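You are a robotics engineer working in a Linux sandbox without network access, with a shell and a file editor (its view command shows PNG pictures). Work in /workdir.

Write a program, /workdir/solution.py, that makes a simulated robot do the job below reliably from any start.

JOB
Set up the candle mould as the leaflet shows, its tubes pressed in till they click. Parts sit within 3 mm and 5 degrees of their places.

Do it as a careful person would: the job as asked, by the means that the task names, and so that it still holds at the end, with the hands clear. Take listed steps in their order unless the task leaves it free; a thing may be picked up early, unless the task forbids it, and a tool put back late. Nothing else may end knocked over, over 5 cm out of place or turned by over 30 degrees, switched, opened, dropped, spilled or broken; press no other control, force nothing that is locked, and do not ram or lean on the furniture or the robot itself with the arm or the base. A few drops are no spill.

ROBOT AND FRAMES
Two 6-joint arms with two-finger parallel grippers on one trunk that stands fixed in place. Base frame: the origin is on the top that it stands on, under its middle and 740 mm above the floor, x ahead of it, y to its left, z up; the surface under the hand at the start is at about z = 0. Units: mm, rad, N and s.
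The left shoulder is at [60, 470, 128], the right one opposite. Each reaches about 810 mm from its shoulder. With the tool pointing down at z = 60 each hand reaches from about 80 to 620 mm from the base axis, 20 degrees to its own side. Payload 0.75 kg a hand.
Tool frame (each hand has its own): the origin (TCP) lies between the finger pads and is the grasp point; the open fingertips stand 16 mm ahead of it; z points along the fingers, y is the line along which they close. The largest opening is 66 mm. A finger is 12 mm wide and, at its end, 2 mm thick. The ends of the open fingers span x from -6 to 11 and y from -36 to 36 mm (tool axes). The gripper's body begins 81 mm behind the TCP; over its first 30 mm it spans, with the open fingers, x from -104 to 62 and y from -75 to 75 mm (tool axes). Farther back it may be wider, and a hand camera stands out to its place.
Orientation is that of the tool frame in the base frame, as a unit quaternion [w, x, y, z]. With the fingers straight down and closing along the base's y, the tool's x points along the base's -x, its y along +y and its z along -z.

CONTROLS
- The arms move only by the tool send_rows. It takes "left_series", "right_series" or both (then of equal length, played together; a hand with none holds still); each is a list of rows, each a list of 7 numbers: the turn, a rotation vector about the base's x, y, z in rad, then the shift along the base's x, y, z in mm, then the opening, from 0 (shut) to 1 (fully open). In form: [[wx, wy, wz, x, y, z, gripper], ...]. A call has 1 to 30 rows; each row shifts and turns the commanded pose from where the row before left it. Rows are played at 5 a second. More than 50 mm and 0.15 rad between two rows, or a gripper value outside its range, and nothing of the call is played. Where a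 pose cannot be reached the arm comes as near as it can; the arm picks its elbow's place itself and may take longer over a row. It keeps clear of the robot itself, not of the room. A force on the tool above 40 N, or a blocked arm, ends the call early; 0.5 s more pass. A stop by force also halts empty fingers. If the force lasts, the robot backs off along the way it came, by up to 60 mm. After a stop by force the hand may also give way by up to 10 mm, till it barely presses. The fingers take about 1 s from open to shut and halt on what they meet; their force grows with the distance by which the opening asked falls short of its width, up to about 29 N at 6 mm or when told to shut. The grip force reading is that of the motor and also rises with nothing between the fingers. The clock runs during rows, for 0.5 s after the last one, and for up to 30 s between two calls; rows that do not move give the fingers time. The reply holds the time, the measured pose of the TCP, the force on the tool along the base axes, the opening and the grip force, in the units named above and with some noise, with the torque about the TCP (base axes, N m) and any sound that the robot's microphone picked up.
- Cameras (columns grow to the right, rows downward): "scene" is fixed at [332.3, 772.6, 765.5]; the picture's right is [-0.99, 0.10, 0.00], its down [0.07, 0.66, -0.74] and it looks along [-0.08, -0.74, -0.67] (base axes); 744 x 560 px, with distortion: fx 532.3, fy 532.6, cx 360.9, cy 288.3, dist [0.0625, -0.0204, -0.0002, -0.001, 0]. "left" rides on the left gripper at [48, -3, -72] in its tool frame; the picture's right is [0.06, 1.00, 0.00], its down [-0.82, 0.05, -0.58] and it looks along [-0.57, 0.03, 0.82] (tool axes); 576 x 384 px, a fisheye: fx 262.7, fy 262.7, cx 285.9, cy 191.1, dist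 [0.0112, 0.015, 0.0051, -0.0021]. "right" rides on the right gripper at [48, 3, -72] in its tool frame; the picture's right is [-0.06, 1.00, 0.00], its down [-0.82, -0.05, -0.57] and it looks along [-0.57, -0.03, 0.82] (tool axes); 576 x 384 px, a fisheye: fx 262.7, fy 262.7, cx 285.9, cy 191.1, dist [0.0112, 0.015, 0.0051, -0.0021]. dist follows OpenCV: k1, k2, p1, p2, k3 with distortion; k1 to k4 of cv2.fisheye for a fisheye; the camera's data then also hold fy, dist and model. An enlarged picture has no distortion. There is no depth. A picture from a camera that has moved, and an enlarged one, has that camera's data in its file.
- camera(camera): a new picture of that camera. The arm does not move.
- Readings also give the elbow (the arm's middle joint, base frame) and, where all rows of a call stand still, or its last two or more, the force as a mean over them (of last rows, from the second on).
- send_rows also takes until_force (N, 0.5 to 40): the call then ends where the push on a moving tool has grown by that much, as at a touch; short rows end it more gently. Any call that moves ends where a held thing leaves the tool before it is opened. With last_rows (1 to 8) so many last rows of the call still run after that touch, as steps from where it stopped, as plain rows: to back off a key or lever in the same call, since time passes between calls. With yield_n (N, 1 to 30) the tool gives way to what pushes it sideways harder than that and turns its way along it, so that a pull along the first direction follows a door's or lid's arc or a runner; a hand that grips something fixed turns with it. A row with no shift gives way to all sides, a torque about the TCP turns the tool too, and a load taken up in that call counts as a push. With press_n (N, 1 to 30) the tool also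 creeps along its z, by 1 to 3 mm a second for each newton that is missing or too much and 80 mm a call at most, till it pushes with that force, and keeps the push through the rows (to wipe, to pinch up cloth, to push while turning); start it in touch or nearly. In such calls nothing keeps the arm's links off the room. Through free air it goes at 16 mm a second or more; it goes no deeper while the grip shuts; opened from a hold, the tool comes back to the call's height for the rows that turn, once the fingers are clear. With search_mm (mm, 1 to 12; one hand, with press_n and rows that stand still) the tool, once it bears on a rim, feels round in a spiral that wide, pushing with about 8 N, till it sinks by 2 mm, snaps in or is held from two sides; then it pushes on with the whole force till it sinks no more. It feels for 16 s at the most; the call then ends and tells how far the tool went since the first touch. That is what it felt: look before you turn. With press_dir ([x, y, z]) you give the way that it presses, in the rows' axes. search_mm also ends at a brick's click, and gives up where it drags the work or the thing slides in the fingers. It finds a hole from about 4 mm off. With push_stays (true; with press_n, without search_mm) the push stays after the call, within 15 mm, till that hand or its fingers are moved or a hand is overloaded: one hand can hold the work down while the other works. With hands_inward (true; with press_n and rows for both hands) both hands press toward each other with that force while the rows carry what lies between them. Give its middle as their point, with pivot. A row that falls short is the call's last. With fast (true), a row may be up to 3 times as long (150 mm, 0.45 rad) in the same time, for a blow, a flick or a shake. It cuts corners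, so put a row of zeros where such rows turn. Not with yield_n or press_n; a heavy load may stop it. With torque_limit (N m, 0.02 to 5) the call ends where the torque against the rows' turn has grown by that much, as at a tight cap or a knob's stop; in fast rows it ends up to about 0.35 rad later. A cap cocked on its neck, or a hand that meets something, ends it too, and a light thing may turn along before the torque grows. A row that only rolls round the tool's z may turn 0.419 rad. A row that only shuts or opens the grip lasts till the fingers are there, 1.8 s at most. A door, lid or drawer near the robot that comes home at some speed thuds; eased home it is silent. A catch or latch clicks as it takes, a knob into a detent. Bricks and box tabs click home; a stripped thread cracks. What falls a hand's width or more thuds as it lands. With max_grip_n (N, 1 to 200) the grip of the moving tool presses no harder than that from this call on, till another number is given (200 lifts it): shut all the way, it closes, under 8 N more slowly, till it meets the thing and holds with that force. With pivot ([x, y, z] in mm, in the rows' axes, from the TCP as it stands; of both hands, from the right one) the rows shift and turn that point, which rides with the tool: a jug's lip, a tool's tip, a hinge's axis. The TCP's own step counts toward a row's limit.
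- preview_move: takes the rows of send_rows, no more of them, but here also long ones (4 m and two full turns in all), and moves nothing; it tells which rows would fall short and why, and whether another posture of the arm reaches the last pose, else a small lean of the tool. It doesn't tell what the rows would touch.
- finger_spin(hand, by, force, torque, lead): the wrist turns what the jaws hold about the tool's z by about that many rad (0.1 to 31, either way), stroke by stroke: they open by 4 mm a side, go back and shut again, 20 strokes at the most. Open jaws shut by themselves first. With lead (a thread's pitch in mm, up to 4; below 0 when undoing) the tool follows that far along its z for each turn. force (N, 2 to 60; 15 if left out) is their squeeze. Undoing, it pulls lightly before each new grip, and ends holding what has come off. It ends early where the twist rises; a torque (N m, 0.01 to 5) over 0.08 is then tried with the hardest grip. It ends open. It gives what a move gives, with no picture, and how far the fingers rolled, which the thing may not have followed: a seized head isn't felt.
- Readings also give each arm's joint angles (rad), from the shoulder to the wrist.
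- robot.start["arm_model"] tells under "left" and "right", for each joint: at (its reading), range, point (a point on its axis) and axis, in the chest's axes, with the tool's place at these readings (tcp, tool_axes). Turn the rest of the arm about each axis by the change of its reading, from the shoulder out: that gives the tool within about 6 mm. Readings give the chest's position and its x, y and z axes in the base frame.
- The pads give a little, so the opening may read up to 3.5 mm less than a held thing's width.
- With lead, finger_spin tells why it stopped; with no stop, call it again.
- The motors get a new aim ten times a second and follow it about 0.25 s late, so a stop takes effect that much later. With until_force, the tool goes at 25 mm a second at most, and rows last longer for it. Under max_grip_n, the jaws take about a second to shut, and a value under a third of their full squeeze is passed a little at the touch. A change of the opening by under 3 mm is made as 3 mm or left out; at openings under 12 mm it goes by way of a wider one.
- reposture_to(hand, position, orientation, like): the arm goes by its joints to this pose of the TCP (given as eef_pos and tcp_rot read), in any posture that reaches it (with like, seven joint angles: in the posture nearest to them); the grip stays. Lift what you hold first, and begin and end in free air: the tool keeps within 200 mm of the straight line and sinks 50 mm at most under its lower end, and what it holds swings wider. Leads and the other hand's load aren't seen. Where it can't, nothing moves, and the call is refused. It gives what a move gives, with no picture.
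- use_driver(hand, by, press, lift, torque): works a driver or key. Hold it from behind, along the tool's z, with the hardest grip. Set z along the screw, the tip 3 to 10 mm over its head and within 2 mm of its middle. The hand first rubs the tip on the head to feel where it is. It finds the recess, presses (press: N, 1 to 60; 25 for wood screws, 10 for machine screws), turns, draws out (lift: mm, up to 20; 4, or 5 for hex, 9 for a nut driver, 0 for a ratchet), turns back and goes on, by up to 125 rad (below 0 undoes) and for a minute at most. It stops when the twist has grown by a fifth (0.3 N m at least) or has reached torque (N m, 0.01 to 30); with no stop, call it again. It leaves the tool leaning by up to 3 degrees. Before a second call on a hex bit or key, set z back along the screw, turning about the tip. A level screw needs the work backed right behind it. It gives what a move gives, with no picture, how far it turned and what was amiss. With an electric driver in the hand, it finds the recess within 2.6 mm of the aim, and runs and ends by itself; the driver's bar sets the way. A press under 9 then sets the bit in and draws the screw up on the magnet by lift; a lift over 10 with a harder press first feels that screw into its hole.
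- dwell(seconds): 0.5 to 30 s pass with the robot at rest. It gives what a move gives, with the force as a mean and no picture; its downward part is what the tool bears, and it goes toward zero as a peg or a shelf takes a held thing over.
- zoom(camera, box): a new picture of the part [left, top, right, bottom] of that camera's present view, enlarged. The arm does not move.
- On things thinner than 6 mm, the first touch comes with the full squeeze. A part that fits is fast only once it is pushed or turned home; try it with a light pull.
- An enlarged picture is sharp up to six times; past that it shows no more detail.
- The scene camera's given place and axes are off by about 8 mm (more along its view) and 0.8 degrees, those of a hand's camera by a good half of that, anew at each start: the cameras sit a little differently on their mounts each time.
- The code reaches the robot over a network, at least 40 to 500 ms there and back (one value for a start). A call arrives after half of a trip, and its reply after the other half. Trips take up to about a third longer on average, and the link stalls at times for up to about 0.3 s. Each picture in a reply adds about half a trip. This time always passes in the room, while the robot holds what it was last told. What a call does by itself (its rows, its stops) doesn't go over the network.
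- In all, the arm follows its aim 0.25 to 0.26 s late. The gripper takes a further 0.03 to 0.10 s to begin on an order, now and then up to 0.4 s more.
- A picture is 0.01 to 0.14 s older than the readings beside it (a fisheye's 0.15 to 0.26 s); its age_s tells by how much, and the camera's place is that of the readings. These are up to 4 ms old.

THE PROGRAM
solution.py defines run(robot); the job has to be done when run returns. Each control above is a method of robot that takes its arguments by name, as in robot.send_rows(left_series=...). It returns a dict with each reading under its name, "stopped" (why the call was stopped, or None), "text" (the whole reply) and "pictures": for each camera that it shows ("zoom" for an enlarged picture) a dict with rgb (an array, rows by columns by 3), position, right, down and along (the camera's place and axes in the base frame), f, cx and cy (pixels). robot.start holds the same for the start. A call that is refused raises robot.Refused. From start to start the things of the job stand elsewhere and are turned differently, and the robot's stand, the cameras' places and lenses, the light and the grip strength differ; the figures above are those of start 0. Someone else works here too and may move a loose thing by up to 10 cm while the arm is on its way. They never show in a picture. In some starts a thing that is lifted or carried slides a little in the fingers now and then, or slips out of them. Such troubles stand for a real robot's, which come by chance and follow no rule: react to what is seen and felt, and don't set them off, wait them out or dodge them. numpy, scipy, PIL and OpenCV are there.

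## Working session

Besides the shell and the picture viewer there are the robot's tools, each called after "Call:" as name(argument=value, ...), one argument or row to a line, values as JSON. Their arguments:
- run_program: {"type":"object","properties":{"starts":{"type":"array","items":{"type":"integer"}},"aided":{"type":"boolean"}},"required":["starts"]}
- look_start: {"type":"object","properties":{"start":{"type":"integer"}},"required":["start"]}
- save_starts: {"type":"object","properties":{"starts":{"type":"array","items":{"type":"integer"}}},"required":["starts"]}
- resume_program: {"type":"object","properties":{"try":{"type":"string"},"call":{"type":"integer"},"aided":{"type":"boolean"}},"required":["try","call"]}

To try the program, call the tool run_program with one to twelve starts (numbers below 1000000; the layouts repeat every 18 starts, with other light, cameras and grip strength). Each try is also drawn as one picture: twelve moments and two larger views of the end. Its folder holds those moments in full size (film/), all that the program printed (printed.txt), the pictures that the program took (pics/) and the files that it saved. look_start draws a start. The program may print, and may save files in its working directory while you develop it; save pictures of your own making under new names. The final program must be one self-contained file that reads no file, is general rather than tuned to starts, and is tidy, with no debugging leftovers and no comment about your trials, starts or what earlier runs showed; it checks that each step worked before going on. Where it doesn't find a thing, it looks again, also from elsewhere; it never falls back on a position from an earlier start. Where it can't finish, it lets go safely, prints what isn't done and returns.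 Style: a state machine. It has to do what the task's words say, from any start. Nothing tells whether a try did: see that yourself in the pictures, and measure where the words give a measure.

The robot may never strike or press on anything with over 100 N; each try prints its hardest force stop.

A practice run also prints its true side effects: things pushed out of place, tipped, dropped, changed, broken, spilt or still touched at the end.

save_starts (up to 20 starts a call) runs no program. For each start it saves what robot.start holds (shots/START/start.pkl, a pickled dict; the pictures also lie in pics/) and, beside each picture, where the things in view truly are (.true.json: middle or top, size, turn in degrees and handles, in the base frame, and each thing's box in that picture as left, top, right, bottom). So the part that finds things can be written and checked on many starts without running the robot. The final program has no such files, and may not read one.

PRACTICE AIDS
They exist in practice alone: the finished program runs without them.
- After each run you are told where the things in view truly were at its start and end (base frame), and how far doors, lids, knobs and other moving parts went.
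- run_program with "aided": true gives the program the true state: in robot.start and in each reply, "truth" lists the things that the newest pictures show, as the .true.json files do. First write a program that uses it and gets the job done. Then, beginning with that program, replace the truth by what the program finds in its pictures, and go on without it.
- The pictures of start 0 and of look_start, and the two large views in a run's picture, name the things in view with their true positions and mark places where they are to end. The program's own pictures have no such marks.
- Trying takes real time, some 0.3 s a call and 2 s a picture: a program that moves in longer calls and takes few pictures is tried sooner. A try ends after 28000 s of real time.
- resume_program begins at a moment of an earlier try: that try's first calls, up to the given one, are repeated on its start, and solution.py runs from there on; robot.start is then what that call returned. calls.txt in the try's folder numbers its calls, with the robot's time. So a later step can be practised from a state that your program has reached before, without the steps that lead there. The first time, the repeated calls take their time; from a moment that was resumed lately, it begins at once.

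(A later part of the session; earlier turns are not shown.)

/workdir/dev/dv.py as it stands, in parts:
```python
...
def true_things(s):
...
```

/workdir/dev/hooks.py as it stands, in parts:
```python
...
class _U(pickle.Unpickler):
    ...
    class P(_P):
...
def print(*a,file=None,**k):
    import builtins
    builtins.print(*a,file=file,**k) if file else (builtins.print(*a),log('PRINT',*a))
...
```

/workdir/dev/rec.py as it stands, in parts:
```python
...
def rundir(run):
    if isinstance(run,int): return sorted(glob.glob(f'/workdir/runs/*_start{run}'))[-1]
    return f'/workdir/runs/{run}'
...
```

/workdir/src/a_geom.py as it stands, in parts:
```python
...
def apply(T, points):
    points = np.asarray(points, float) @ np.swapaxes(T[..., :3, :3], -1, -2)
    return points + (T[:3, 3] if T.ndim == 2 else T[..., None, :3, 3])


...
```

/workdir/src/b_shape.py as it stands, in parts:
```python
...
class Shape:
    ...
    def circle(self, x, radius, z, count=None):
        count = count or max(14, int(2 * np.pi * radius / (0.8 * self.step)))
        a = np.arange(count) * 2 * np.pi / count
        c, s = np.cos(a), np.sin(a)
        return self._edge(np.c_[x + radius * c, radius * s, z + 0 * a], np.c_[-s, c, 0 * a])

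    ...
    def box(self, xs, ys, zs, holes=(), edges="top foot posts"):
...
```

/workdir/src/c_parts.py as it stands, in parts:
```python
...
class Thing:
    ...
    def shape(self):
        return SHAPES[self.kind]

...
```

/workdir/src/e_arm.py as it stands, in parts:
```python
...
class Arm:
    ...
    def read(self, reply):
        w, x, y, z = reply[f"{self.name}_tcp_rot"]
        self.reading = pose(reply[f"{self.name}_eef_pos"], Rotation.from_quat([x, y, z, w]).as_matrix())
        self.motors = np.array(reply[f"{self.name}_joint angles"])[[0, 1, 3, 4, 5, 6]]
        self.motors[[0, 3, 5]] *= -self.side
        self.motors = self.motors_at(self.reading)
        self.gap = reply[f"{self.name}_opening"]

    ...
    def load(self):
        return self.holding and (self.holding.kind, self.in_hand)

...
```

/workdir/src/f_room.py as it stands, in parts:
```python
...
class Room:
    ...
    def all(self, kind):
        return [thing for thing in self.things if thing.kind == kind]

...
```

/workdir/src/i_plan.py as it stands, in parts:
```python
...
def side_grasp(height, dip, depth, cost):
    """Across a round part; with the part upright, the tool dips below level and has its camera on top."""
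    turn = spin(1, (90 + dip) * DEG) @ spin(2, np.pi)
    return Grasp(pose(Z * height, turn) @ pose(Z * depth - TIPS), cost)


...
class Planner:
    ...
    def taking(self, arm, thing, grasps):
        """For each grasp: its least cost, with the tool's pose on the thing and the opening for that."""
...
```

```bash
cd /workdir; grep "^\[22[0-3]\]\|^\[33[2-9]\]\|^\[34[0-5]\]\|HEARD" runs/023_start42/out.txt | cut -c1-150; cat tmp/mont.py tmp/s5.py
```

```text
[78]    HEARD ['heard: snap'] play ['push', 'push', 'press_held', 'press', 'g']
[108]    HEARD ['heard: snap'] play ['push', 'push', 'press_held', 'press', 'g']
[142]    HEARD ['heard: snap'] play ['push', 'push', 'press_held', 'press', 'g']
[220]    settle 1.8 -> [-0.4 -0.4 -1.7] [-0.3  0.  -0.1] 0
[220]    lowered True [-0.3  0.  -0.1 -0.4 -0.4  7.3] [-3.6, -7.7, -4.8] 15.0 32.8 []
[220] >> release 490s c3 
[223]    fit64 measure pan 0.84 n415 m0.64 [ 0.1 -0.   0.  -0.   0.2  2.2]
[223]    fit65 measure bar 0.97 n194 m0.73 [ 0.6  0.9 -0.2 -0.3  1.3 -0.7]
[223]    inspect True bar [0. 0. 0. 0. 0. 0.]
[223] >> choose 494s c3 
[223] >> take 494s c3 ('left', 'pin', array([420., 237., 145.]), 0.0, np.float64(8.2), np.float64(35.6))
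[291]    HEARD ['heard: pop'] play ['follow', 'line', 'settle', 'settle', 'lower']
[292]    HEARD ['heard: snap'] play ['follow', 'line', 'settle', 'settle', 'lower']
[334]    fit93 measure bar 0.82 n225 m0.62 [-0.2 -0.   0.4 -0.  -0.5  2.3]
[334]    fit94 measure pin 0.77 n75 m0.47 [0.7 0.2 0.  0.3 1.4 1.2]
[334]    inspect True pin [0. 0. 0. 0. 0. 0.]
[335]    fit95 measure bar 0.76 n226 m0.59 [-0.2 -0.1  0.3 -0.  -0.5  2.3]
[335]    fit96 measure pin 0.95 n77 m0.58 [ 0.6  0.4 -0.  -1.6  1.3 -0.1]
[335]    inspect True pin [0. 0. 0. 0. 0. 0.]
[336]    fit97 measure bar 0.76 n225 m0.59 [-0.3  0.   0.4 -0.1 -0.5  2.2]
[336]    fit98 measure pin 0.96 n77 m0.55 [ 0.6  1.  -0.  -3.2  0.8 -0.2]
[336]    inspect True pin [0. 0. 0. 0. 0. 0.]
[337]    fit99 measure pan 0.86 n536 m0.65 [-0.3  0.1  0.  -0.3 -0.6  2. ]
[337]    fit100 measure bar 0.86 n237 m0.59 [-2.5  2.6  0.5  0.5 -2.5  5.6]
[337]    inspect False bar [-2.5  2.6  0.5  0.5 -2.5  5.6]
[338]    fit101 measure stand 0.97 n185 m0.67 [ 0.1 -0.1 -0.1  0.9  0.4  1.1]
[338]    fit102 measure pan 0.85 n527 m0.66 [-0.4  0.5  0.1 -1.1 -0.8  0.8]
[338]    inspect True pan [0. 0. 0. 0. 0. 0.]
[343]    fit103 measure pan 0.84 n530 m0.61 [ 0.4 -0.1 -0.1 -1.1 -0.4  2.2]
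[343]    fit104 measure bar 0.82 n233 m0.59 [-1.  -2.5  0.1 -0.1  1.7 -0.5]
[343]    inspect False bar [-3.5  0.1  0.6  0.4 -0.9  5. ]
[345]    fit105 measure pan 0.83 n371 m0.49 [ 0.1 -0.4 -0.1 -1.6 -0.7  1.1]
[345]    fit106 measure bar 0.89 n184 m0.56 [ 3.   0.3 -0.7 -2.1 -0.2 -1.6]
[345]    inspect False bar [-0.5  0.4 -0.1 -1.7 -1.   3.4]
[345] PRINT check: the bar does not sit in its place
[345] >> recover 738s c3 
[345] >> choose 738s c3 
[345] >> take 738s c3 ('left', 'bar', array([304.,  49., 162.]), 0.0, np.float64(11.7), np.float64(36.1))
[362]    HEARD ['heard: pop, pop, pop'] play ['follow', 'travel', 'go', 'park', 'carry']
import sys,cv2,numpy as np
out=sys.argv[1]; cols=int(sys.argv[2]); w=int(sys.argv[3]); fs=sys.argv[4:]
ims=[]
for f in fs:
    im=cv2.imread(f); h=int(im.shape[0]*w/im.shape[1]); im=cv2.resize(im,(w,h),interpolation=cv2.INTER_AREA if w<im.shape[1] else cv2.INTER_CUBIC)
    cv2.putText(im,f.split('/')[-1][:-4],(4,14),0,0.45,(0,255,255),1); ims.append(im)
H=max(i.shape[0] for i in ims)
ims=[np.vstack([i,np.zeros((H-i.shape[0],w,3),np.uint8)]) for i in ims]
while len(ims)%cols: ims.append(ims[0]*0)
cv2.imwrite(out,np.vstack([np.hstack(ims[i:i+cols]) for i in range(0,len(ims),cols)]))
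exec(open('/workdir/dev/dv.py').read())
run=sys.argv[1]; L=load_log(run)
for n in map(int,sys.argv[2:]):
    p=load_fit(run,n,L); f=fit_shape([(p['view'],p['others'])],p['shape'],p['T0'],p['ways']); t=twist_between(p['T0'],f.T)
    print(n,p['who'],p['kind'],f'{f.score:.2f} n{f.count} m{f.merit:.2f} ev{f.evidence:.0f}',np.r_[t[:3]/DEG,t[3:]].round(1))
```

```bash
cd /workdir; d=runs/023_start42/fits; python3 tmp/mont.py tmp/m.png 2 760 $d/65.jpg $d/100.jpg $d/104.jpg $d/106.jpg $d/99.jpg $d/93.jpg
```

```text
(no output)
```

View /workdir/tmp/m.png

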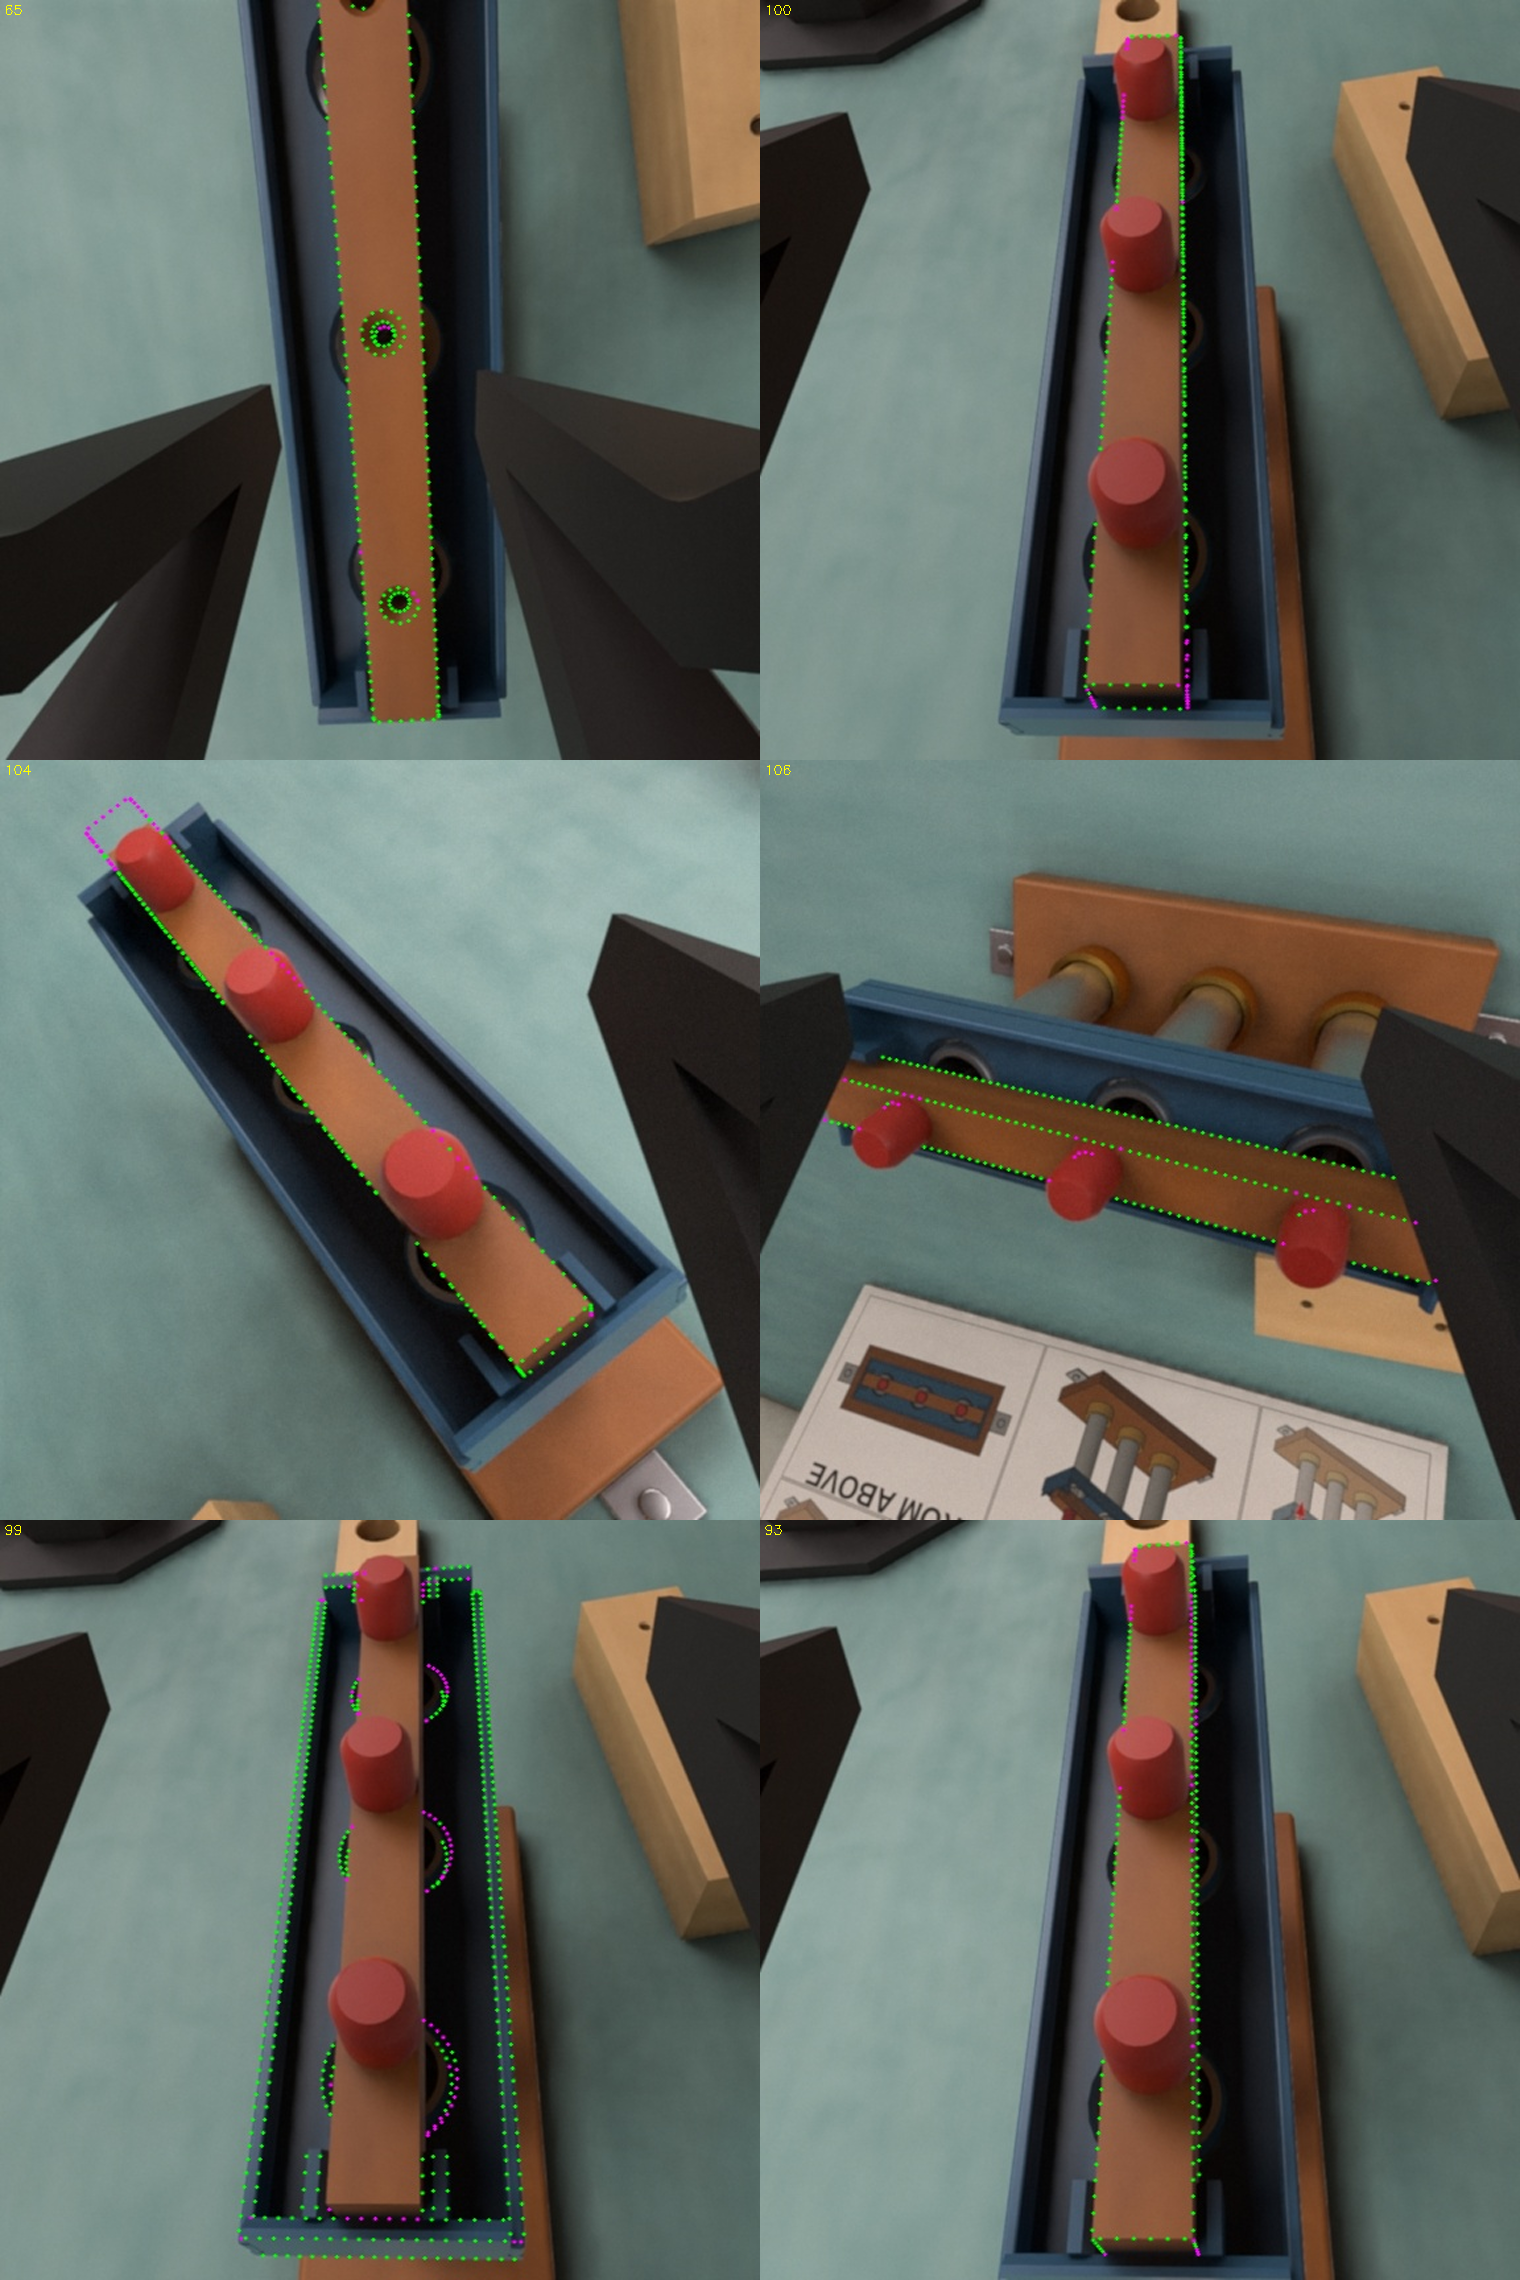

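```bash
cd /workdir; grep -v "settle" runs/023_start36/out.txt | sed -n 1,400p | grep -n "PRINT choose" | head -2; grep -v "settle" runs/023_start36/out.txt | awk '/^\[1[5-7][0-9]\]/' | cut -c1-200 | head -70; cat dev/dv.py; cat tmp/s6.py
```

```text
66:[150] PRINT choose: no hand can take the tube
71:[153] PRINT choose: no hand can take the tube
[150] >> choose 324s c2 
[150] PRINT choose: no hand can take the tube
[150] >> recover 324s c2 
[150] >> choose 324s c2 
[153]    fit29 examine tube 0.81 n205 m0.51 [-0.   0.   0.   0.5 -0.4  0.9]
[153]    fit30 examine tube 0.59 n206 m0.35 [-0.   0.   0.   0.2  0.7  0.8]
[153] PRINT choose: no hand can take the tube
[153] >> recover 330s c2 
[153] >> choose 330s c2 
[155]    fit31 examine tube 0.79 n205 m0.49 [ 0.  -0.   0.   0.5 -0.6  0.7]
[155]    fit32 examine tube 0.58 n205 m0.34 [0.  0.  0.  0.2 0.5 0.6]
[155] PRINT choose: no hand can take the tube
[155] >> recover 334s c2 
[155] >> choose 334s c2 
[157]    fit33 examine tube 0.79 n204 m0.50 [ 0.  -0.  -0.  -0.2 -0.   0.7]
[157]    fit34 examine tube 0.58 n205 m0.34 [ 0.  -0.  -0.  -0.4  1.1  0.6]
[157] PRINT choose: no hand can take the tube
[157] >> recover 337s c2 
[157] >> choose 337s c2 
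[159]    fit35 examine tube 0.81 n205 m0.51 [ 0.   0.   0.1  0.  -0.1  0.8]
[159]    fit36 examine tube 0.60 n205 m0.34 [ 0.  -0.   0.  -0.3  1.   0.8]
[159] PRINT choose: no hand can take the tube
[159] >> recover 340s c2 
[159] >> choose 340s c2 
[161]    fit37 examine tube 0.80 n203 m0.50 [-0.   0.  -0.   0.2 -0.3  1.2]
[161]    fit38 examine tube 0.61 n205 m0.34 [-0.   0.  -0.1  0.1  0.9  1.1]
[161] PRINT choose: no hand can take the tube
[161] >> recover 344s c2 
[161] >> choose 344s c2 
[163]    fit39 examine tube 0.80 n204 m0.49 [-0.  -0.   0.   0.1 -0.4  0.9]
[163]    fit40 examine tube 0.60 n205 m0.35 [-0.  -0.  -0.  -0.1  0.7  0.6]
[163] PRINT choose: no hand can take the tube
[163] >> recover 348s c2 
[163] >> choose 348s c2 
[165]    fit41 examine tube 0.81 n204 m0.50 [ 0.   0.  -0.  -0.1 -0.1  1.1]
[165]    fit42 examine tube 0.58 n205 m0.35 [-0.  -0.  -0.1 -0.3  1.   0.9]
[165] PRINT choose: no hand can take the tube
[165] >> recover 351s c2 
[165] >> choose 351s c2 
[167]    fit43 examine tube 0.80 n203 m0.49 [-0.  -0.  -0.  -0.1 -0.5  0.9]
[167]    fit44 examine tube 0.60 n205 m0.34 [ 0.   0.  -0.1 -0.3  0.7  0.6]
[167] PRINT choose: no hand can take the tube
[167] >> recover 354s c2 
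[167] >> choose 354s c2 
[169]    fit45 examine tube 0.81 n206 m0.49 [ 0.   0.   0.1  0.7 -0.3  0.8]
[169]    fit46 examine tube 0.58 n206 m0.34 [-0.  -0.  -0.   0.4  0.7  0.4]
[169] >> take 358s c2 ('left', 'tube', array([254., 136.,  16.]), 0.0, np.float64(31.3), np.float64(32.9))
[174]    fit47 measure tube 0.98 n210 m0.63 [-0.3 -0.1  0.1  0.9 -0.5 -0.8]
[176]    fit48 measure tube 0.96 n191 m0.63 [-0.  -0.   0.  -0.1 -0.1  0.1]
import sys,pickle,glob,time; sys.path.insert(0,'/workdir/dev')
for f in sorted(glob.glob('/workdir/src/[a-y]_*.py')): exec(compile(open(f).read(),f,'exec'))
import kin0
np.set_printoptions(precision=2,suppress=True,linewidth=160)
def draw(view,items,scale=1.0,others=()):
    im=cv2.resize(view.rgb[:,:,::-1],None,fx=scale,fy=scale,interpolation=cv2.INTER_CUBIC).copy()
    for i,(sh,T) in enumerate(items):
        o=Outline(view,sh,T,[x for j,x in enumerate(items) if j!=i]+list(others))
        if not len(o.pixels): continue
        w,g=view.edges_across(o.pixels,o.normals,4); hit=((np.abs(w)<1.5)&(g>0.3)).any(1)
        for p,h in zip(o.pixels,hit):
            p=(p+0.5)*scale-0.5
            cv2.circle(im,(int(p[0]*8+.5),int(p[1]*8+.5)),8,(0,255,0) if h else (255,0,255),-1,cv2.LINE_AA,3)
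    return im
def mont(ims,cols,w,out='/workdir/tmp/m1.png',labels=None):
    o=[]
    for i,im in enumerate(ims):
        im=cv2.resize(im,(w,int(im.shape[0]*w/im.shape[1])),interpolation=cv2.INTER_AREA if w<im.shape[1] else cv2.INTER_CUBIC)
        if labels: cv2.putText(im,str(labels[i]),(4,14),0,0.45,(0,255,255),1)
        o.append(im)
    H=max(i.shape[0] for i in o); o=[np.vstack([i,np.zeros((H-i.shape[0],w,3),np.uint8)]) for i in o]
    while len(o)%cols: o.append(o[0]*0)
    cv2.imwrite(out,np.vstack([np.hstack(o[i:i+cols]) for i in range(0,len(o),cols)]))
def shots(run):
    out=[]; last=None
    for i,(n,k,d) in enumerate(pickle.load(open(f'/workdir/runs/{run}/log.pkl','rb'))):
        if 'left_eef_pos' in d: last=d
        if n in('zoom','camera'): out.append(dict(i=i,kind=n,cam=k['camera'],pic=list(d['pictures'].values())[0],read=last,args=k))
    return out
def readT(r,h): return pose(r[h+'_eef_pos'],kin0.q2R(r[h+'_tcp_rot']))
from scipy.spatial import cKDTree
def fit_geom(fn,g,free,items,ways_fn,blurs=(6,4,3,2,1.5,1.1,1,1),verbose=True):
    "items: list of [view,T,others]; g: dict"
    g=dict(g)
    for blur in blurs:
        sh=fn(g); H=np.eye(len(free))*0.3; b=np.zeros(len(free)); keep=[]
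        pert=[fn({**g,k:g[k]+1e-4}) for k in free]
        for it in items:
            v,T,oth=it; o=Outline(v,sh,T,oth)
            if len(o.pixels)<12: continue
            eye=apply(inv(T),v.eye); P=apply(T,sh.outline(eye)[0]); idx=cKDTree(P).query(o.points)[1]
            Jg=[]
            for p in pert:
                Q=apply(T,p.outline(eye)[0])
                Jg.append(((v.project(Q[idx])-o.pixels)*o.normals).sum(1)/1e-4 if len(Q)==len(P) else np.zeros(len(idx)))
            Jg=np.array(Jg).T; ways=ways_fn(v,T); Jp=o.across@ways.T
            wh,we=v.edges_across(o.pixels,o.normals,int(2.5*blur+3)); be=we*np.exp(-wh**2/(2*blur**2)); shr=be/(be.sum(1,keepdims=True)+.12)
            w=shr.sum(1); r=(shr*wh).sum(1)
            A=np.linalg.inv(Jp.T@(Jp*w[:,None])+np.eye(len(ways))); Bm=Jp.T@(Jg*w[:,None]); c=Jp.T@r
            H+=Jg.T@(Jg*w[:,None])-Bm.T@A@Bm; b+=Jg.T@r-Bm.T@A@c; keep.append((it,A,Bm,c,ways))
        d=np.linalg.solve(H,b)
        for k,x in zip(free,d): g[k]+=x
        for it,A,Bm,c,ways in keep: it[1]=twisted(it[1],(A@(c-Bm@d))@ways)
    if verbose: print({k:round(float(x),2) for k,x in g.items()})
    return g
def camways(v,T,a=3,s=8): return np.vstack([turns(T,v.eye,X*a*DEG,Y*a*DEG,Z*a*DEG),slides(X*s,Y*s,Z*s)])
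from rec import *
import cam0
def log_views(run):
    "rig and hand views of a logged run"
    L=load_log(run)
    class F: start=L[0][2]
    rig=Rig(F); out=[]
    for i,(n,k,r) in enumerate(L):
        if 'left_eef_pos' in r:
            for a in rig.arms: a.read(r)
        if n in('camera','zoom') and k['camera']!='scene':
            class G:
                camera=zoom=staticmethod(lambda **k: r)
            rig.robot=G; a=rig.arms[k['camera']=='right']
            v=rig.view(a,None if n=='camera' else np.zeros((2,3))); v.i=i; v.kind=n; out.append(v)
    return rig,out
WANT={'leaflet':1,'pin block':1,'pin':3,'tube block':1,'pan':1,'bar':1,'tube':3}
def calibrated(run,fresh=False):
    import os
    rig,V=log_views(run); room=Room(rig)
    F=[v for v in V if v.kind=='camera']; Zs=[v for v in V if v.kind=='zoom']
    cf=rundir(run)+'/cal2.pkl'
    if os.path.exists(cf) and not fresh:
        d=pickle.load(open(cf,'rb')); room.things=[Thing(k,T) for k,T in d[2]]; room.table=d[3]
        for a,(o,m) in zip(rig.arms,d[:2]): a.offset,a.mount=o,m
    else:
        cal=Calibration(rig.arms); t=[time.time()]
        for a in rig.arms:
            v=[z for z in Zs if z.arm is a][0]; Zs.remove(v); cal.see_fingers(v)
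        base=cal.base=Thing('base',Chart([place_view(F[0])]).matches('base',1)[0][1]); room.things.append(base)
        for v in Zs: cal.see_base(place_view(v))
        t.append(time.time())
        c=Chart([place_view(v) for v in F]); room.table=c.table_outline(); find_things(c,room,{k:n for k,n in WANT.items() if k!='tube'}); t.append(time.time())
        cal.see_landmarks(F,room); t.append(time.time())
        find_things(Chart([place_view(v) for v in F]),room,{'tube':3}); t.append(time.time()); print(np.diff(t).round(1),len(cal.bearings),end=' ')
        pickle.dump([(a.offset,a.mount) for a in rig.arms]+[[(t.kind,t.T) for t in room.things],room.table],open(cf,'wb'))
    return rig,[place_view(v) for v in F],room
NAMES={'mould tube':'tube','pouring pan':'pan','wick bar':'bar','wick pin':'pin'}
def true_things(s):
    out=[]
    for t in cam0.truth(s%18):
        k=NAMES.get(t['name'],t['name']); x,y,z=t['centre']; a=t['yaw']*DEG
        if k=='tube': T=flat_pose(x,y,0) if t['tilt']<45 else flat_pose(x,y,a-np.pi/2)@pose((-60,0,12.95),rot(Y*88.23*DEG))
        elif k=='pin': T=flat_pose(x,y,0,5.5)
        else: T=flat_pose(x,y,a)
        if not any(o.kind==k and np.linalg.norm(o.T[:3,3]-T[:3,3])<3 for o in out): out.append(Thing(k,T))
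    return out
def load_fit(run,n,L=None):
    d=pickle.load(open(f'{rundir(run)}/fits/{n}.pkl','rb')); L=L or load_log(run)
    pic=[p for nn,k,r in L[:d['call']+1] for p in r['pictures'].values()][-1]
    v=View(pic,d['cam']); v.tool=d['tool']; v.gap=d['gap']; v.fingers=(finger_shape(v.gap),v.tool)
    d['others']=[(v.fingers[0] if k=='fingers' else SHAPES[k],T) for k,T in d['others']]; d['view']=v; d['shape']=SHAPES.get(d['kind'])
    return d
exec(open('/workdir/dev/dv.py').read())
import re
cases=[]
for run in ('015_start47','015_start37','015_start40'):
    L=load_log(run)
    for l in open(f'/workdir/runs/{run}/out.txt'):
        m=re.search(r'fit(\d+) measure (pan|bar|stand|base) ',l)
        if m:
            p=load_fit(run,int(m[1]),L)
            if p['T0'][2,3]>100 or p['kind'] in('stand','base'): cases.append((run[-2:],int(m[1]),p))
cases=cases[::2]; print(len(cases))
def ways(p,shift,turn,h,tilt):
    T=p['T0']; mid=apply(T,Z*10)
    return np.vstack([table_ways(T,mid,shift,turn,h),turns(T,mid,X*tilt*DEG,Y*tilt*DEG)])
V={'old':(2.5,1.5,1.3,.4,4),'z2.5':(2.5,1.5,2.5,.4,4),'z2.5 t8':(2.5,1.5,2.5,.4,8),'narrow t8':(2,.6,2.5,.3,8),'narrow t4':(2,.6,2.5,.3,4)}
res={k:[] for k in V}; tm={k:0 for k in V}
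for s,n,p in cases:
    p['view'].chamfer
    for k,v in V.items():
        t=time.process_time(); f=fit_shape([(p['view'],p['others'])],p['shape'],p['T0'],ways(p,*v[:4]),v[4]); tm[k]+=time.process_time()-t; res[k].append(f)
    p['view']=None
for i,(s,n,p) in enumerate(cases):
    b=max((res[k][i] for k in V),key=lambda f:f.merit); d=[np.linalg.norm(res[k][i].T[:3,3]-b.T[:3,3]) for k in V]
    if max(d)>0.8: print(s,n,p['kind'],f'{b.score:.2f} {b.merit:.2f}',np.round(d,1),np.round([res[k][i].merit for k in V],2),(b.T-p['T0'])[:3,3].round(1))
print({k:round(t/len(cases),2) for k,t in tm.items()})
```

```bash
cd /workdir; cat >> dev/dv.py <<'E'
class _U(pickle.Unpickler):
    def persistent_load(s,n): return globals()[n]
def load_job(run,call):
    return _U(open(f'{rundir(run)}/state_{call}.pkl','rb')).load()
def top_map(room,out='/workdir/tmp/m1.png',extra=(),sc=0.9,box=(-150,800,-650,650)):
    im=np.full((int((box[1]-box[0])*sc),int((box[3]-box[2])*sc),3),255,np.uint8)
    px=lambda p:(int((box[3]-p[1])*sc),int((box[1]-p[0])*sc))
    for t in room.things:
        for p in apply(t.T,t.shape.points): cv2.circle(im,px(p),1,{'tube':(90,90,90),'pan':(200,60,0),'bar':(0,90,160),'pin':(0,0,255)}.get(t.kind,(0,160,200)),-1)
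    for c,r in extra: cv2.circle(im,px(c),int(r*sc),(0,150,0),1)
    for p,r in (((0,0),50),((60,470),108),((60,-470),108)): cv2.circle(im,px(p),int(r*sc),(0,0,0),1)
    if out: cv2.imwrite(out,im)
    return im
E
cat > tmp/p1.py <<'E'
exec(open('/workdir/dev/dv.py').read())
J=load_job('023_start36',150); room=J.room; P=J.planner
for t in room.things: print(t.kind,t.slot,t.T[:3,3].round(),t.T[:3,2].round(2))
t=[t for t in room.all('tube') if t.slot is None][0]
G=[side_grasp(h,d,10,0) for h in (12,24,36,48,60,72,84,93) for d in (-30,-20,-10,0,5,13,20,27,35,43,55)]
for arm in J.rig.arms:
    t0=time.time(); c=np.array([x[0] for x in P.taking(arm,t,G)]).reshape(8,-1); print(arm.name,time.time()-t0); print(c.round())
top_map(room)
E
python3 tmp/p1.py
```

```text
base None [189.  52.   0.] [0. 0. 1.]
leaflet None [-182.   27.    6.] [0. 0. 1.]
pin block None [   9. -179.    2.] [0. 0. 1.]
pin None [  12. -238.    6.] [0. 0. 1.]
pin None [   7. -178.    5.] [0. 0. 1.]
pin None [   2. -118.    6.] [0. 0. 1.]
tube block None [ 301. -162.    0.] [0. 0. 1.]
pan None [299. 394.  -0.] [0. 0. 1.]
bar None [ 22. 196.   0.] [0. 0. 1.]
tube 60.0 [189. 112.  20.] [-0. -0.  1.]
tube None [265.  77.  14.] [-0.2   0.98  0.03]
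tube -60.0 [190.  -8.  20.] [0. 0. 1.]
left 2.8253371715545654
[[inf inf 11. 16. inf inf inf inf inf inf inf]
 [inf 13. 13. inf inf inf inf inf inf inf inf]
 [17. 16. inf inf inf inf inf inf inf inf inf]
 [inf inf inf inf inf inf inf inf 24. 24. inf]
 [inf inf inf inf inf inf inf inf inf inf inf]
 [inf inf inf inf inf inf inf inf inf inf inf]
 [inf inf inf inf inf inf inf inf inf inf inf]
 [inf inf inf inf inf inf inf inf inf inf inf]]
right 0.46561217308044434
[[inf inf 11. inf inf inf inf inf inf inf inf]
 [inf 13. 13. inf inf inf inf inf inf inf inf]
 [17. 16. inf inf inf inf inf inf inf inf inf]
 [inf inf inf inf inf inf inf inf inf inf inf]
 [inf inf inf inf inf inf inf inf inf inf inf]
 [inf inf inf inf inf inf inf inf inf inf inf]
 [inf inf inf inf inf inf inf inf inf inf inf]
 [inf inf inf inf inf inf inf inf inf inf inf]]
```

View /workdir/tmp/m1.png

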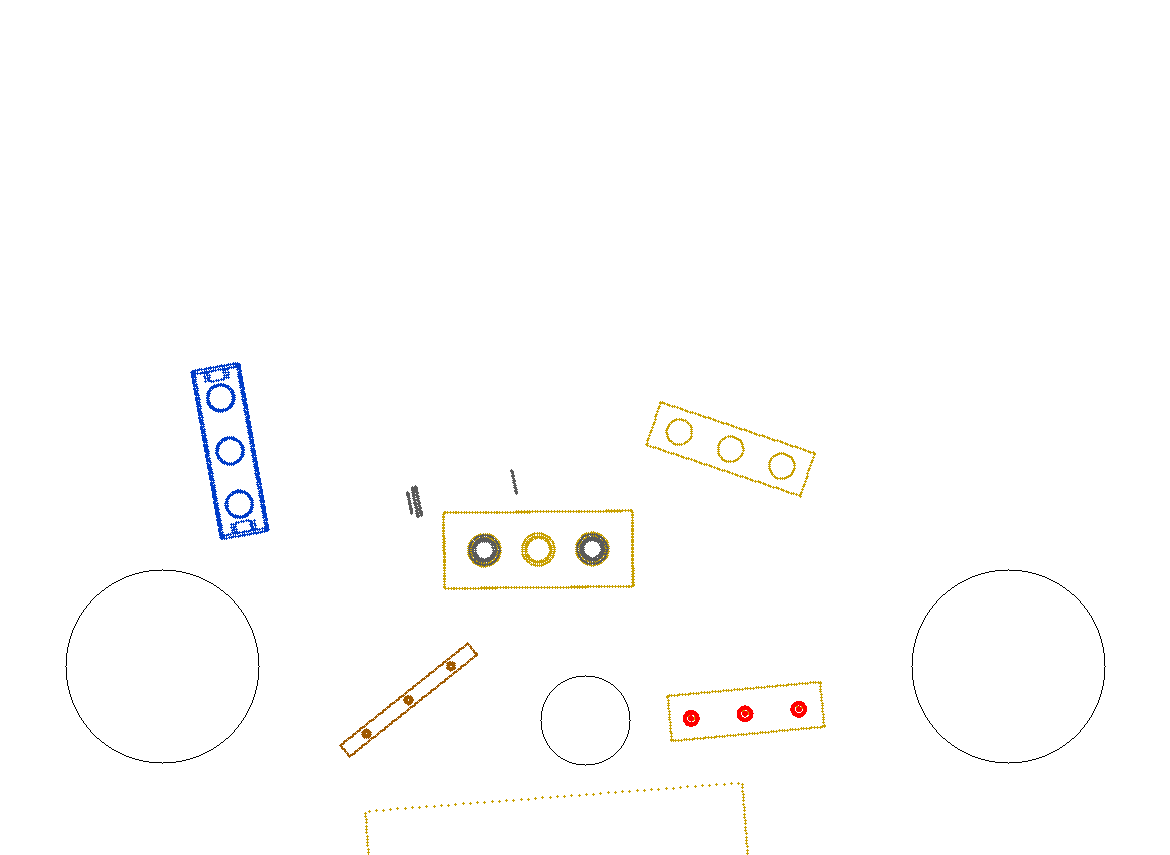

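```bash
cd /workdir; cat > tmp/p2.py <<'E'
exec(open('/workdir/dev/dv.py').read())
for s in range(18): print(s,[(t.kind,*t.T[:2,3].round().astype(int).tolist()) for t in true_things(s) if t.kind not in('tube','pin')])
E
python3 tmp/p2.py; ls dev tmp | head -80; ls runs | tr '\n' ' '
```

```text
0 [('pan', 304, 391), ('bar', 25, 196), ('tube block', 299, -165), ('pin block', 7, -178)]
1 [('pan', 328, 230), ('bar', 145, 138), ('tube block', 220, -270), ('pin block', 100, -250)]
2 [('pan', 194, -308), ('bar', 438, -158), ('tube block', 280, 320), ('pin block', 525, 202), ('leaflet', 700, 19)]
3 [('pan', 283, -318), ('bar', 170, -18), ('tube block', 280, 220), ('pin block', 487, 175), ('leaflet', 691, -141)]
4 [('pan', 198, -256), ('bar', 387, -409), ('pin block', 373, 187), ('tube block', 280, 220), ('leaflet', 568, -71)]
5 [('pan', 492, -353), ('bar', 391, -218), ('tube block', 280, 220), ('pin block', 381, 251), ('leaflet', 667, -29)]
6 [('pan', 152, -255), ('bar', 334, -180), ('pin block', 432, 180), ('tube block', 280, 320), ('leaflet', 669, 22)]
7 [('pan', 183, -248), ('bar', 156, 9), ('tube block', 280, 320), ('pin block', 484, 261)]
8 [('pan', 332, -291), ('bar', 122, -112), ('pin block', 357, 195), ('tube block', 280, 220), ('leaflet', 677, 26)]
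9 [('pan', 165, -116), ('bar', 303, -361), ('tube block', 280, 220), ('pin block', 493, 123), ('leaflet', 711, -124)]
10 [('pan', 47, -281), ('bar', 343, -187), ('pin block', 306, 149), ('leaflet', 543, -115), ('tube block', 180, 220)]
11 [('pan', 272, -362), ('bar', 409, -190), ('pin block', 326, 294), ('tube block', 230, 270), ('leaflet', 662, -68)]
12 [('pan', 161, -269), ('bar', 365, -290), ('pin block', 400, 200), ('tube block', 280, 220), ('leaflet', 658, 0)]
13 [('pan', 125, -220), ('bar', 366, -288), ('pin block', 380, 156), ('tube block', 280, 220), ('leaflet', 671, -56)]
14 [('pan', 161, -279), ('bar', 359, -273), ('pin block', 417, 261), ('tube block', 230, 270), ('leaflet', 632, -113)]
15 [('pan', 299, -337), ('bar', 501, -132), ('pin block', 397, 88), ('tube block', 280, 220), ('leaflet', 713, -126)]
16 [('pan', 331, 244), ('bar', -17, 169), ('tube block', 170, -270), ('pin block', 42, -245)]
17 [('pan', 190, -224), ('bar', 432, -234), ('tube block', 280, 220), ('pin block', 468, 101), ('leaflet', 666, 9)]
dev:
__pycache__
build.sh
cam0.py
dv.py
e1.py
hooks.py
kin0.py
rec.py
x1.py
x2.py
x3.py
x4.py
x5.py
x6.py

tmp:
c1.py
c2.py
c3.py
c4.py
c5.py
c6.py
c7.py
g1.py
g2.py
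g3.py
g4.py
g5.py
geo.pkl
heard.py
k1.pkl
k1.py
k2.py
k3.py
m.png
m1.png
m2.png
mont.py
o.py
o1
o2
p1.py
p2.py
resume
s1.py
s2.py
s3.py
s4.py
s5.py
s6.py
tile.py
tile0.png
tile1.png
tile2.png
tile3.png
tile4.png
txt.py
v1.py
002_start1 003_start7 004_start7 005_start25 005_start43 005_start7 006_start7 007_start18 008_start18 009_start20 010_start19 010_start21 010_start22 010_start23 010_start24 010_start26 010_start27 010_start28 011_start38 012_start39 012_start41 012_start56 013_start41 013_start56 014_start56 015_start36 015_start37 015_start40 015_start42 015_start44 015_start47 016_start36 017_start37 018_start37 019_start47 020_start47 021_start47 022_start47 023_start36 023_start37 023_start42 023_start47 
```

```bash
cd /workdir; cat dev/cam0.py | head -40; grep -l "base" tmp/*.py | head; sed -n 1,40p tmp/k3.py; python3 -c "
import json;print(json.load(open('shots/0/pics/'+sorted(f for f in __import__('os').listdir('shots/0/pics') if 'true' in f)[0]))[:3])" 2>&1 | cut -c1-900
```

```text
import numpy as np, cv2, pickle, json
def camR(p): 
    R=np.array([p['right'],p['down'],p['along']],float).T
    U,_,V=np.linalg.svd(R); return U@V
def projc(p,C):
    x,y,z=C[...,0],C[...,1],C[...,2]
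    m=p.get('model')
    if m=='fisheye':
        r=np.hypot(x,y)+1e-9; t=np.arctan2(r,z); k=p['dist']; t2=t*t
        s=t*(1+t2*(k[0]+t2*(k[1]+t2*(k[2]+t2*k[3]))))/r; a,b=x*s,y*s
    else:
        z=np.maximum(z,1e-3); a,b=x/z,y/z
        if m:
            k=p['dist']; r2=np.minimum(a*a+b*b,2); s=1+r2*(k[0]+r2*(k[1]+r2*k[4]))
            a,b=a*s+2*k[2]*a*b+k[3]*(r2+2*a*a), b*s+k[2]*(r2+2*b*b)+2*k[3]*a*b
    return np.stack([p['f']*a+p['cx'],p.get('fy',p['f'])*b+p['cy']],-1)
def proj(p,P): return projc(p,(np.asarray(P,float)-p['position'])@camR(p))
def ortho(p,z,x0=-150,x1=700,y0=-560,y1=600,s=1.0):
    X,Y=np.meshgrid(np.arange(x1,x0,-s),np.arange(y1,y0,-s),indexing='ij')
    uv=proj(p,np.stack([X,Y,0*X+z],-1)).astype(np.float32)
    return cv2.remap(p['rgb'],uv[...,0],uv[...,1],cv2.INTER_LINEAR)
def truth(s):
    seen={}
    for c in ('scene','left','right'):
        for t in json.load(open(f'/workdir/shots/{s}/pics/000_{c}.true.json'))['things']: seen[(t['name'],tuple(t['centre']))]=t
    return list(seen.values())
tmp/c1.py
tmp/c2.py
tmp/c3.py
tmp/c4.py
tmp/c6.py
tmp/g1.py
tmp/k1.py
tmp/s6.py
exec(open('/workdir/dev/dv.py').read())
src=open('tmp/k2.py').read(); exec(src[src.index('J=[0'):src.index('for run,L in')])
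for run in ('005_start7','005_start43'):
  log=pickle.load(open(f'runs/{run}/log.pkl','rb'))
  for h in ('left','right'):
    A=[]; prev=None
    for i,(n,k,d) in enumerate(log[:-1]):
        if n=='reposture_to' and k['hand']==h:
            c=kin0.ik(h,k['position'],kin0.q2R(k['orientation']))
            r=log[i+1][2] if log[i+1][0]=='dwell' else d
            q=np.array(r[h+'_joint angles'])
            if prev is not None and c is not None and np.abs(q-c).max()<.1 and q[5]>.3:
                fr,S,E,W,p,R=frames(h,q); F=np.array(r.get(h+'_mean force',r[h+'_wrist_force'])); Tq=np.array(r[h+'_wrist_torque'])
                tau=np.array([np.cross(p-o,F)@a/1000+Tq@a for o,a in fr])
                A.append(np.r_[(c-q)[J],(c-prev)[J],grav(h,q),tau])
            prev=q
    A=np.array(A); print(run,h,len(A))
    for j in range(6):
        e,dq,g,tau=A[:,j],A[:,6+j],A[:,12+j],A[:,18+j]; m=np.abs(dq)>.03; s=np.sign(dq)
        Xm=np.c_[np.ones(len(e)),g,s,s*np.abs(g)][m]; c=np.linalg.lstsq(Xm,e[m],rcond=None)[0]
        X2=np.c_[tau,np.ones(len(e)),g]; c2=np.linalg.lstsq(X2,e,rcond=None)[0]
        print(' j',j,m.sum(),'mrad: const,g,sign,sign|g|',c*1e3,'res',round((e[m]-Xm@c).std()*1e3,2),' g range',np.array([g.min(),g.max()]),'| e~tau,1,g',c2*1e3,'res',round((e-X2@c2).std()*1e3,2))
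Traceback (most recent call last):
  File "<string>", line 2, in <module>
    import json;print(json.load(open('shots/0/pics/'+sorted(f for f in __import__('os').listdir('shots/0/pics') if 'true' in f)[0]))[:3])
                      ~~~~~~~~~~~~~~~~~~~~~~~~~~~~~~~~~~~~~~~~~~~~~~~~~~~~~~~~~~~~~~~~~~~~~~~~~~~~~~~~~~~~~~~~~~~~~~~~~~~~~~~~~~~~~~^^^^
KeyError: slice(None, 3, None)
```

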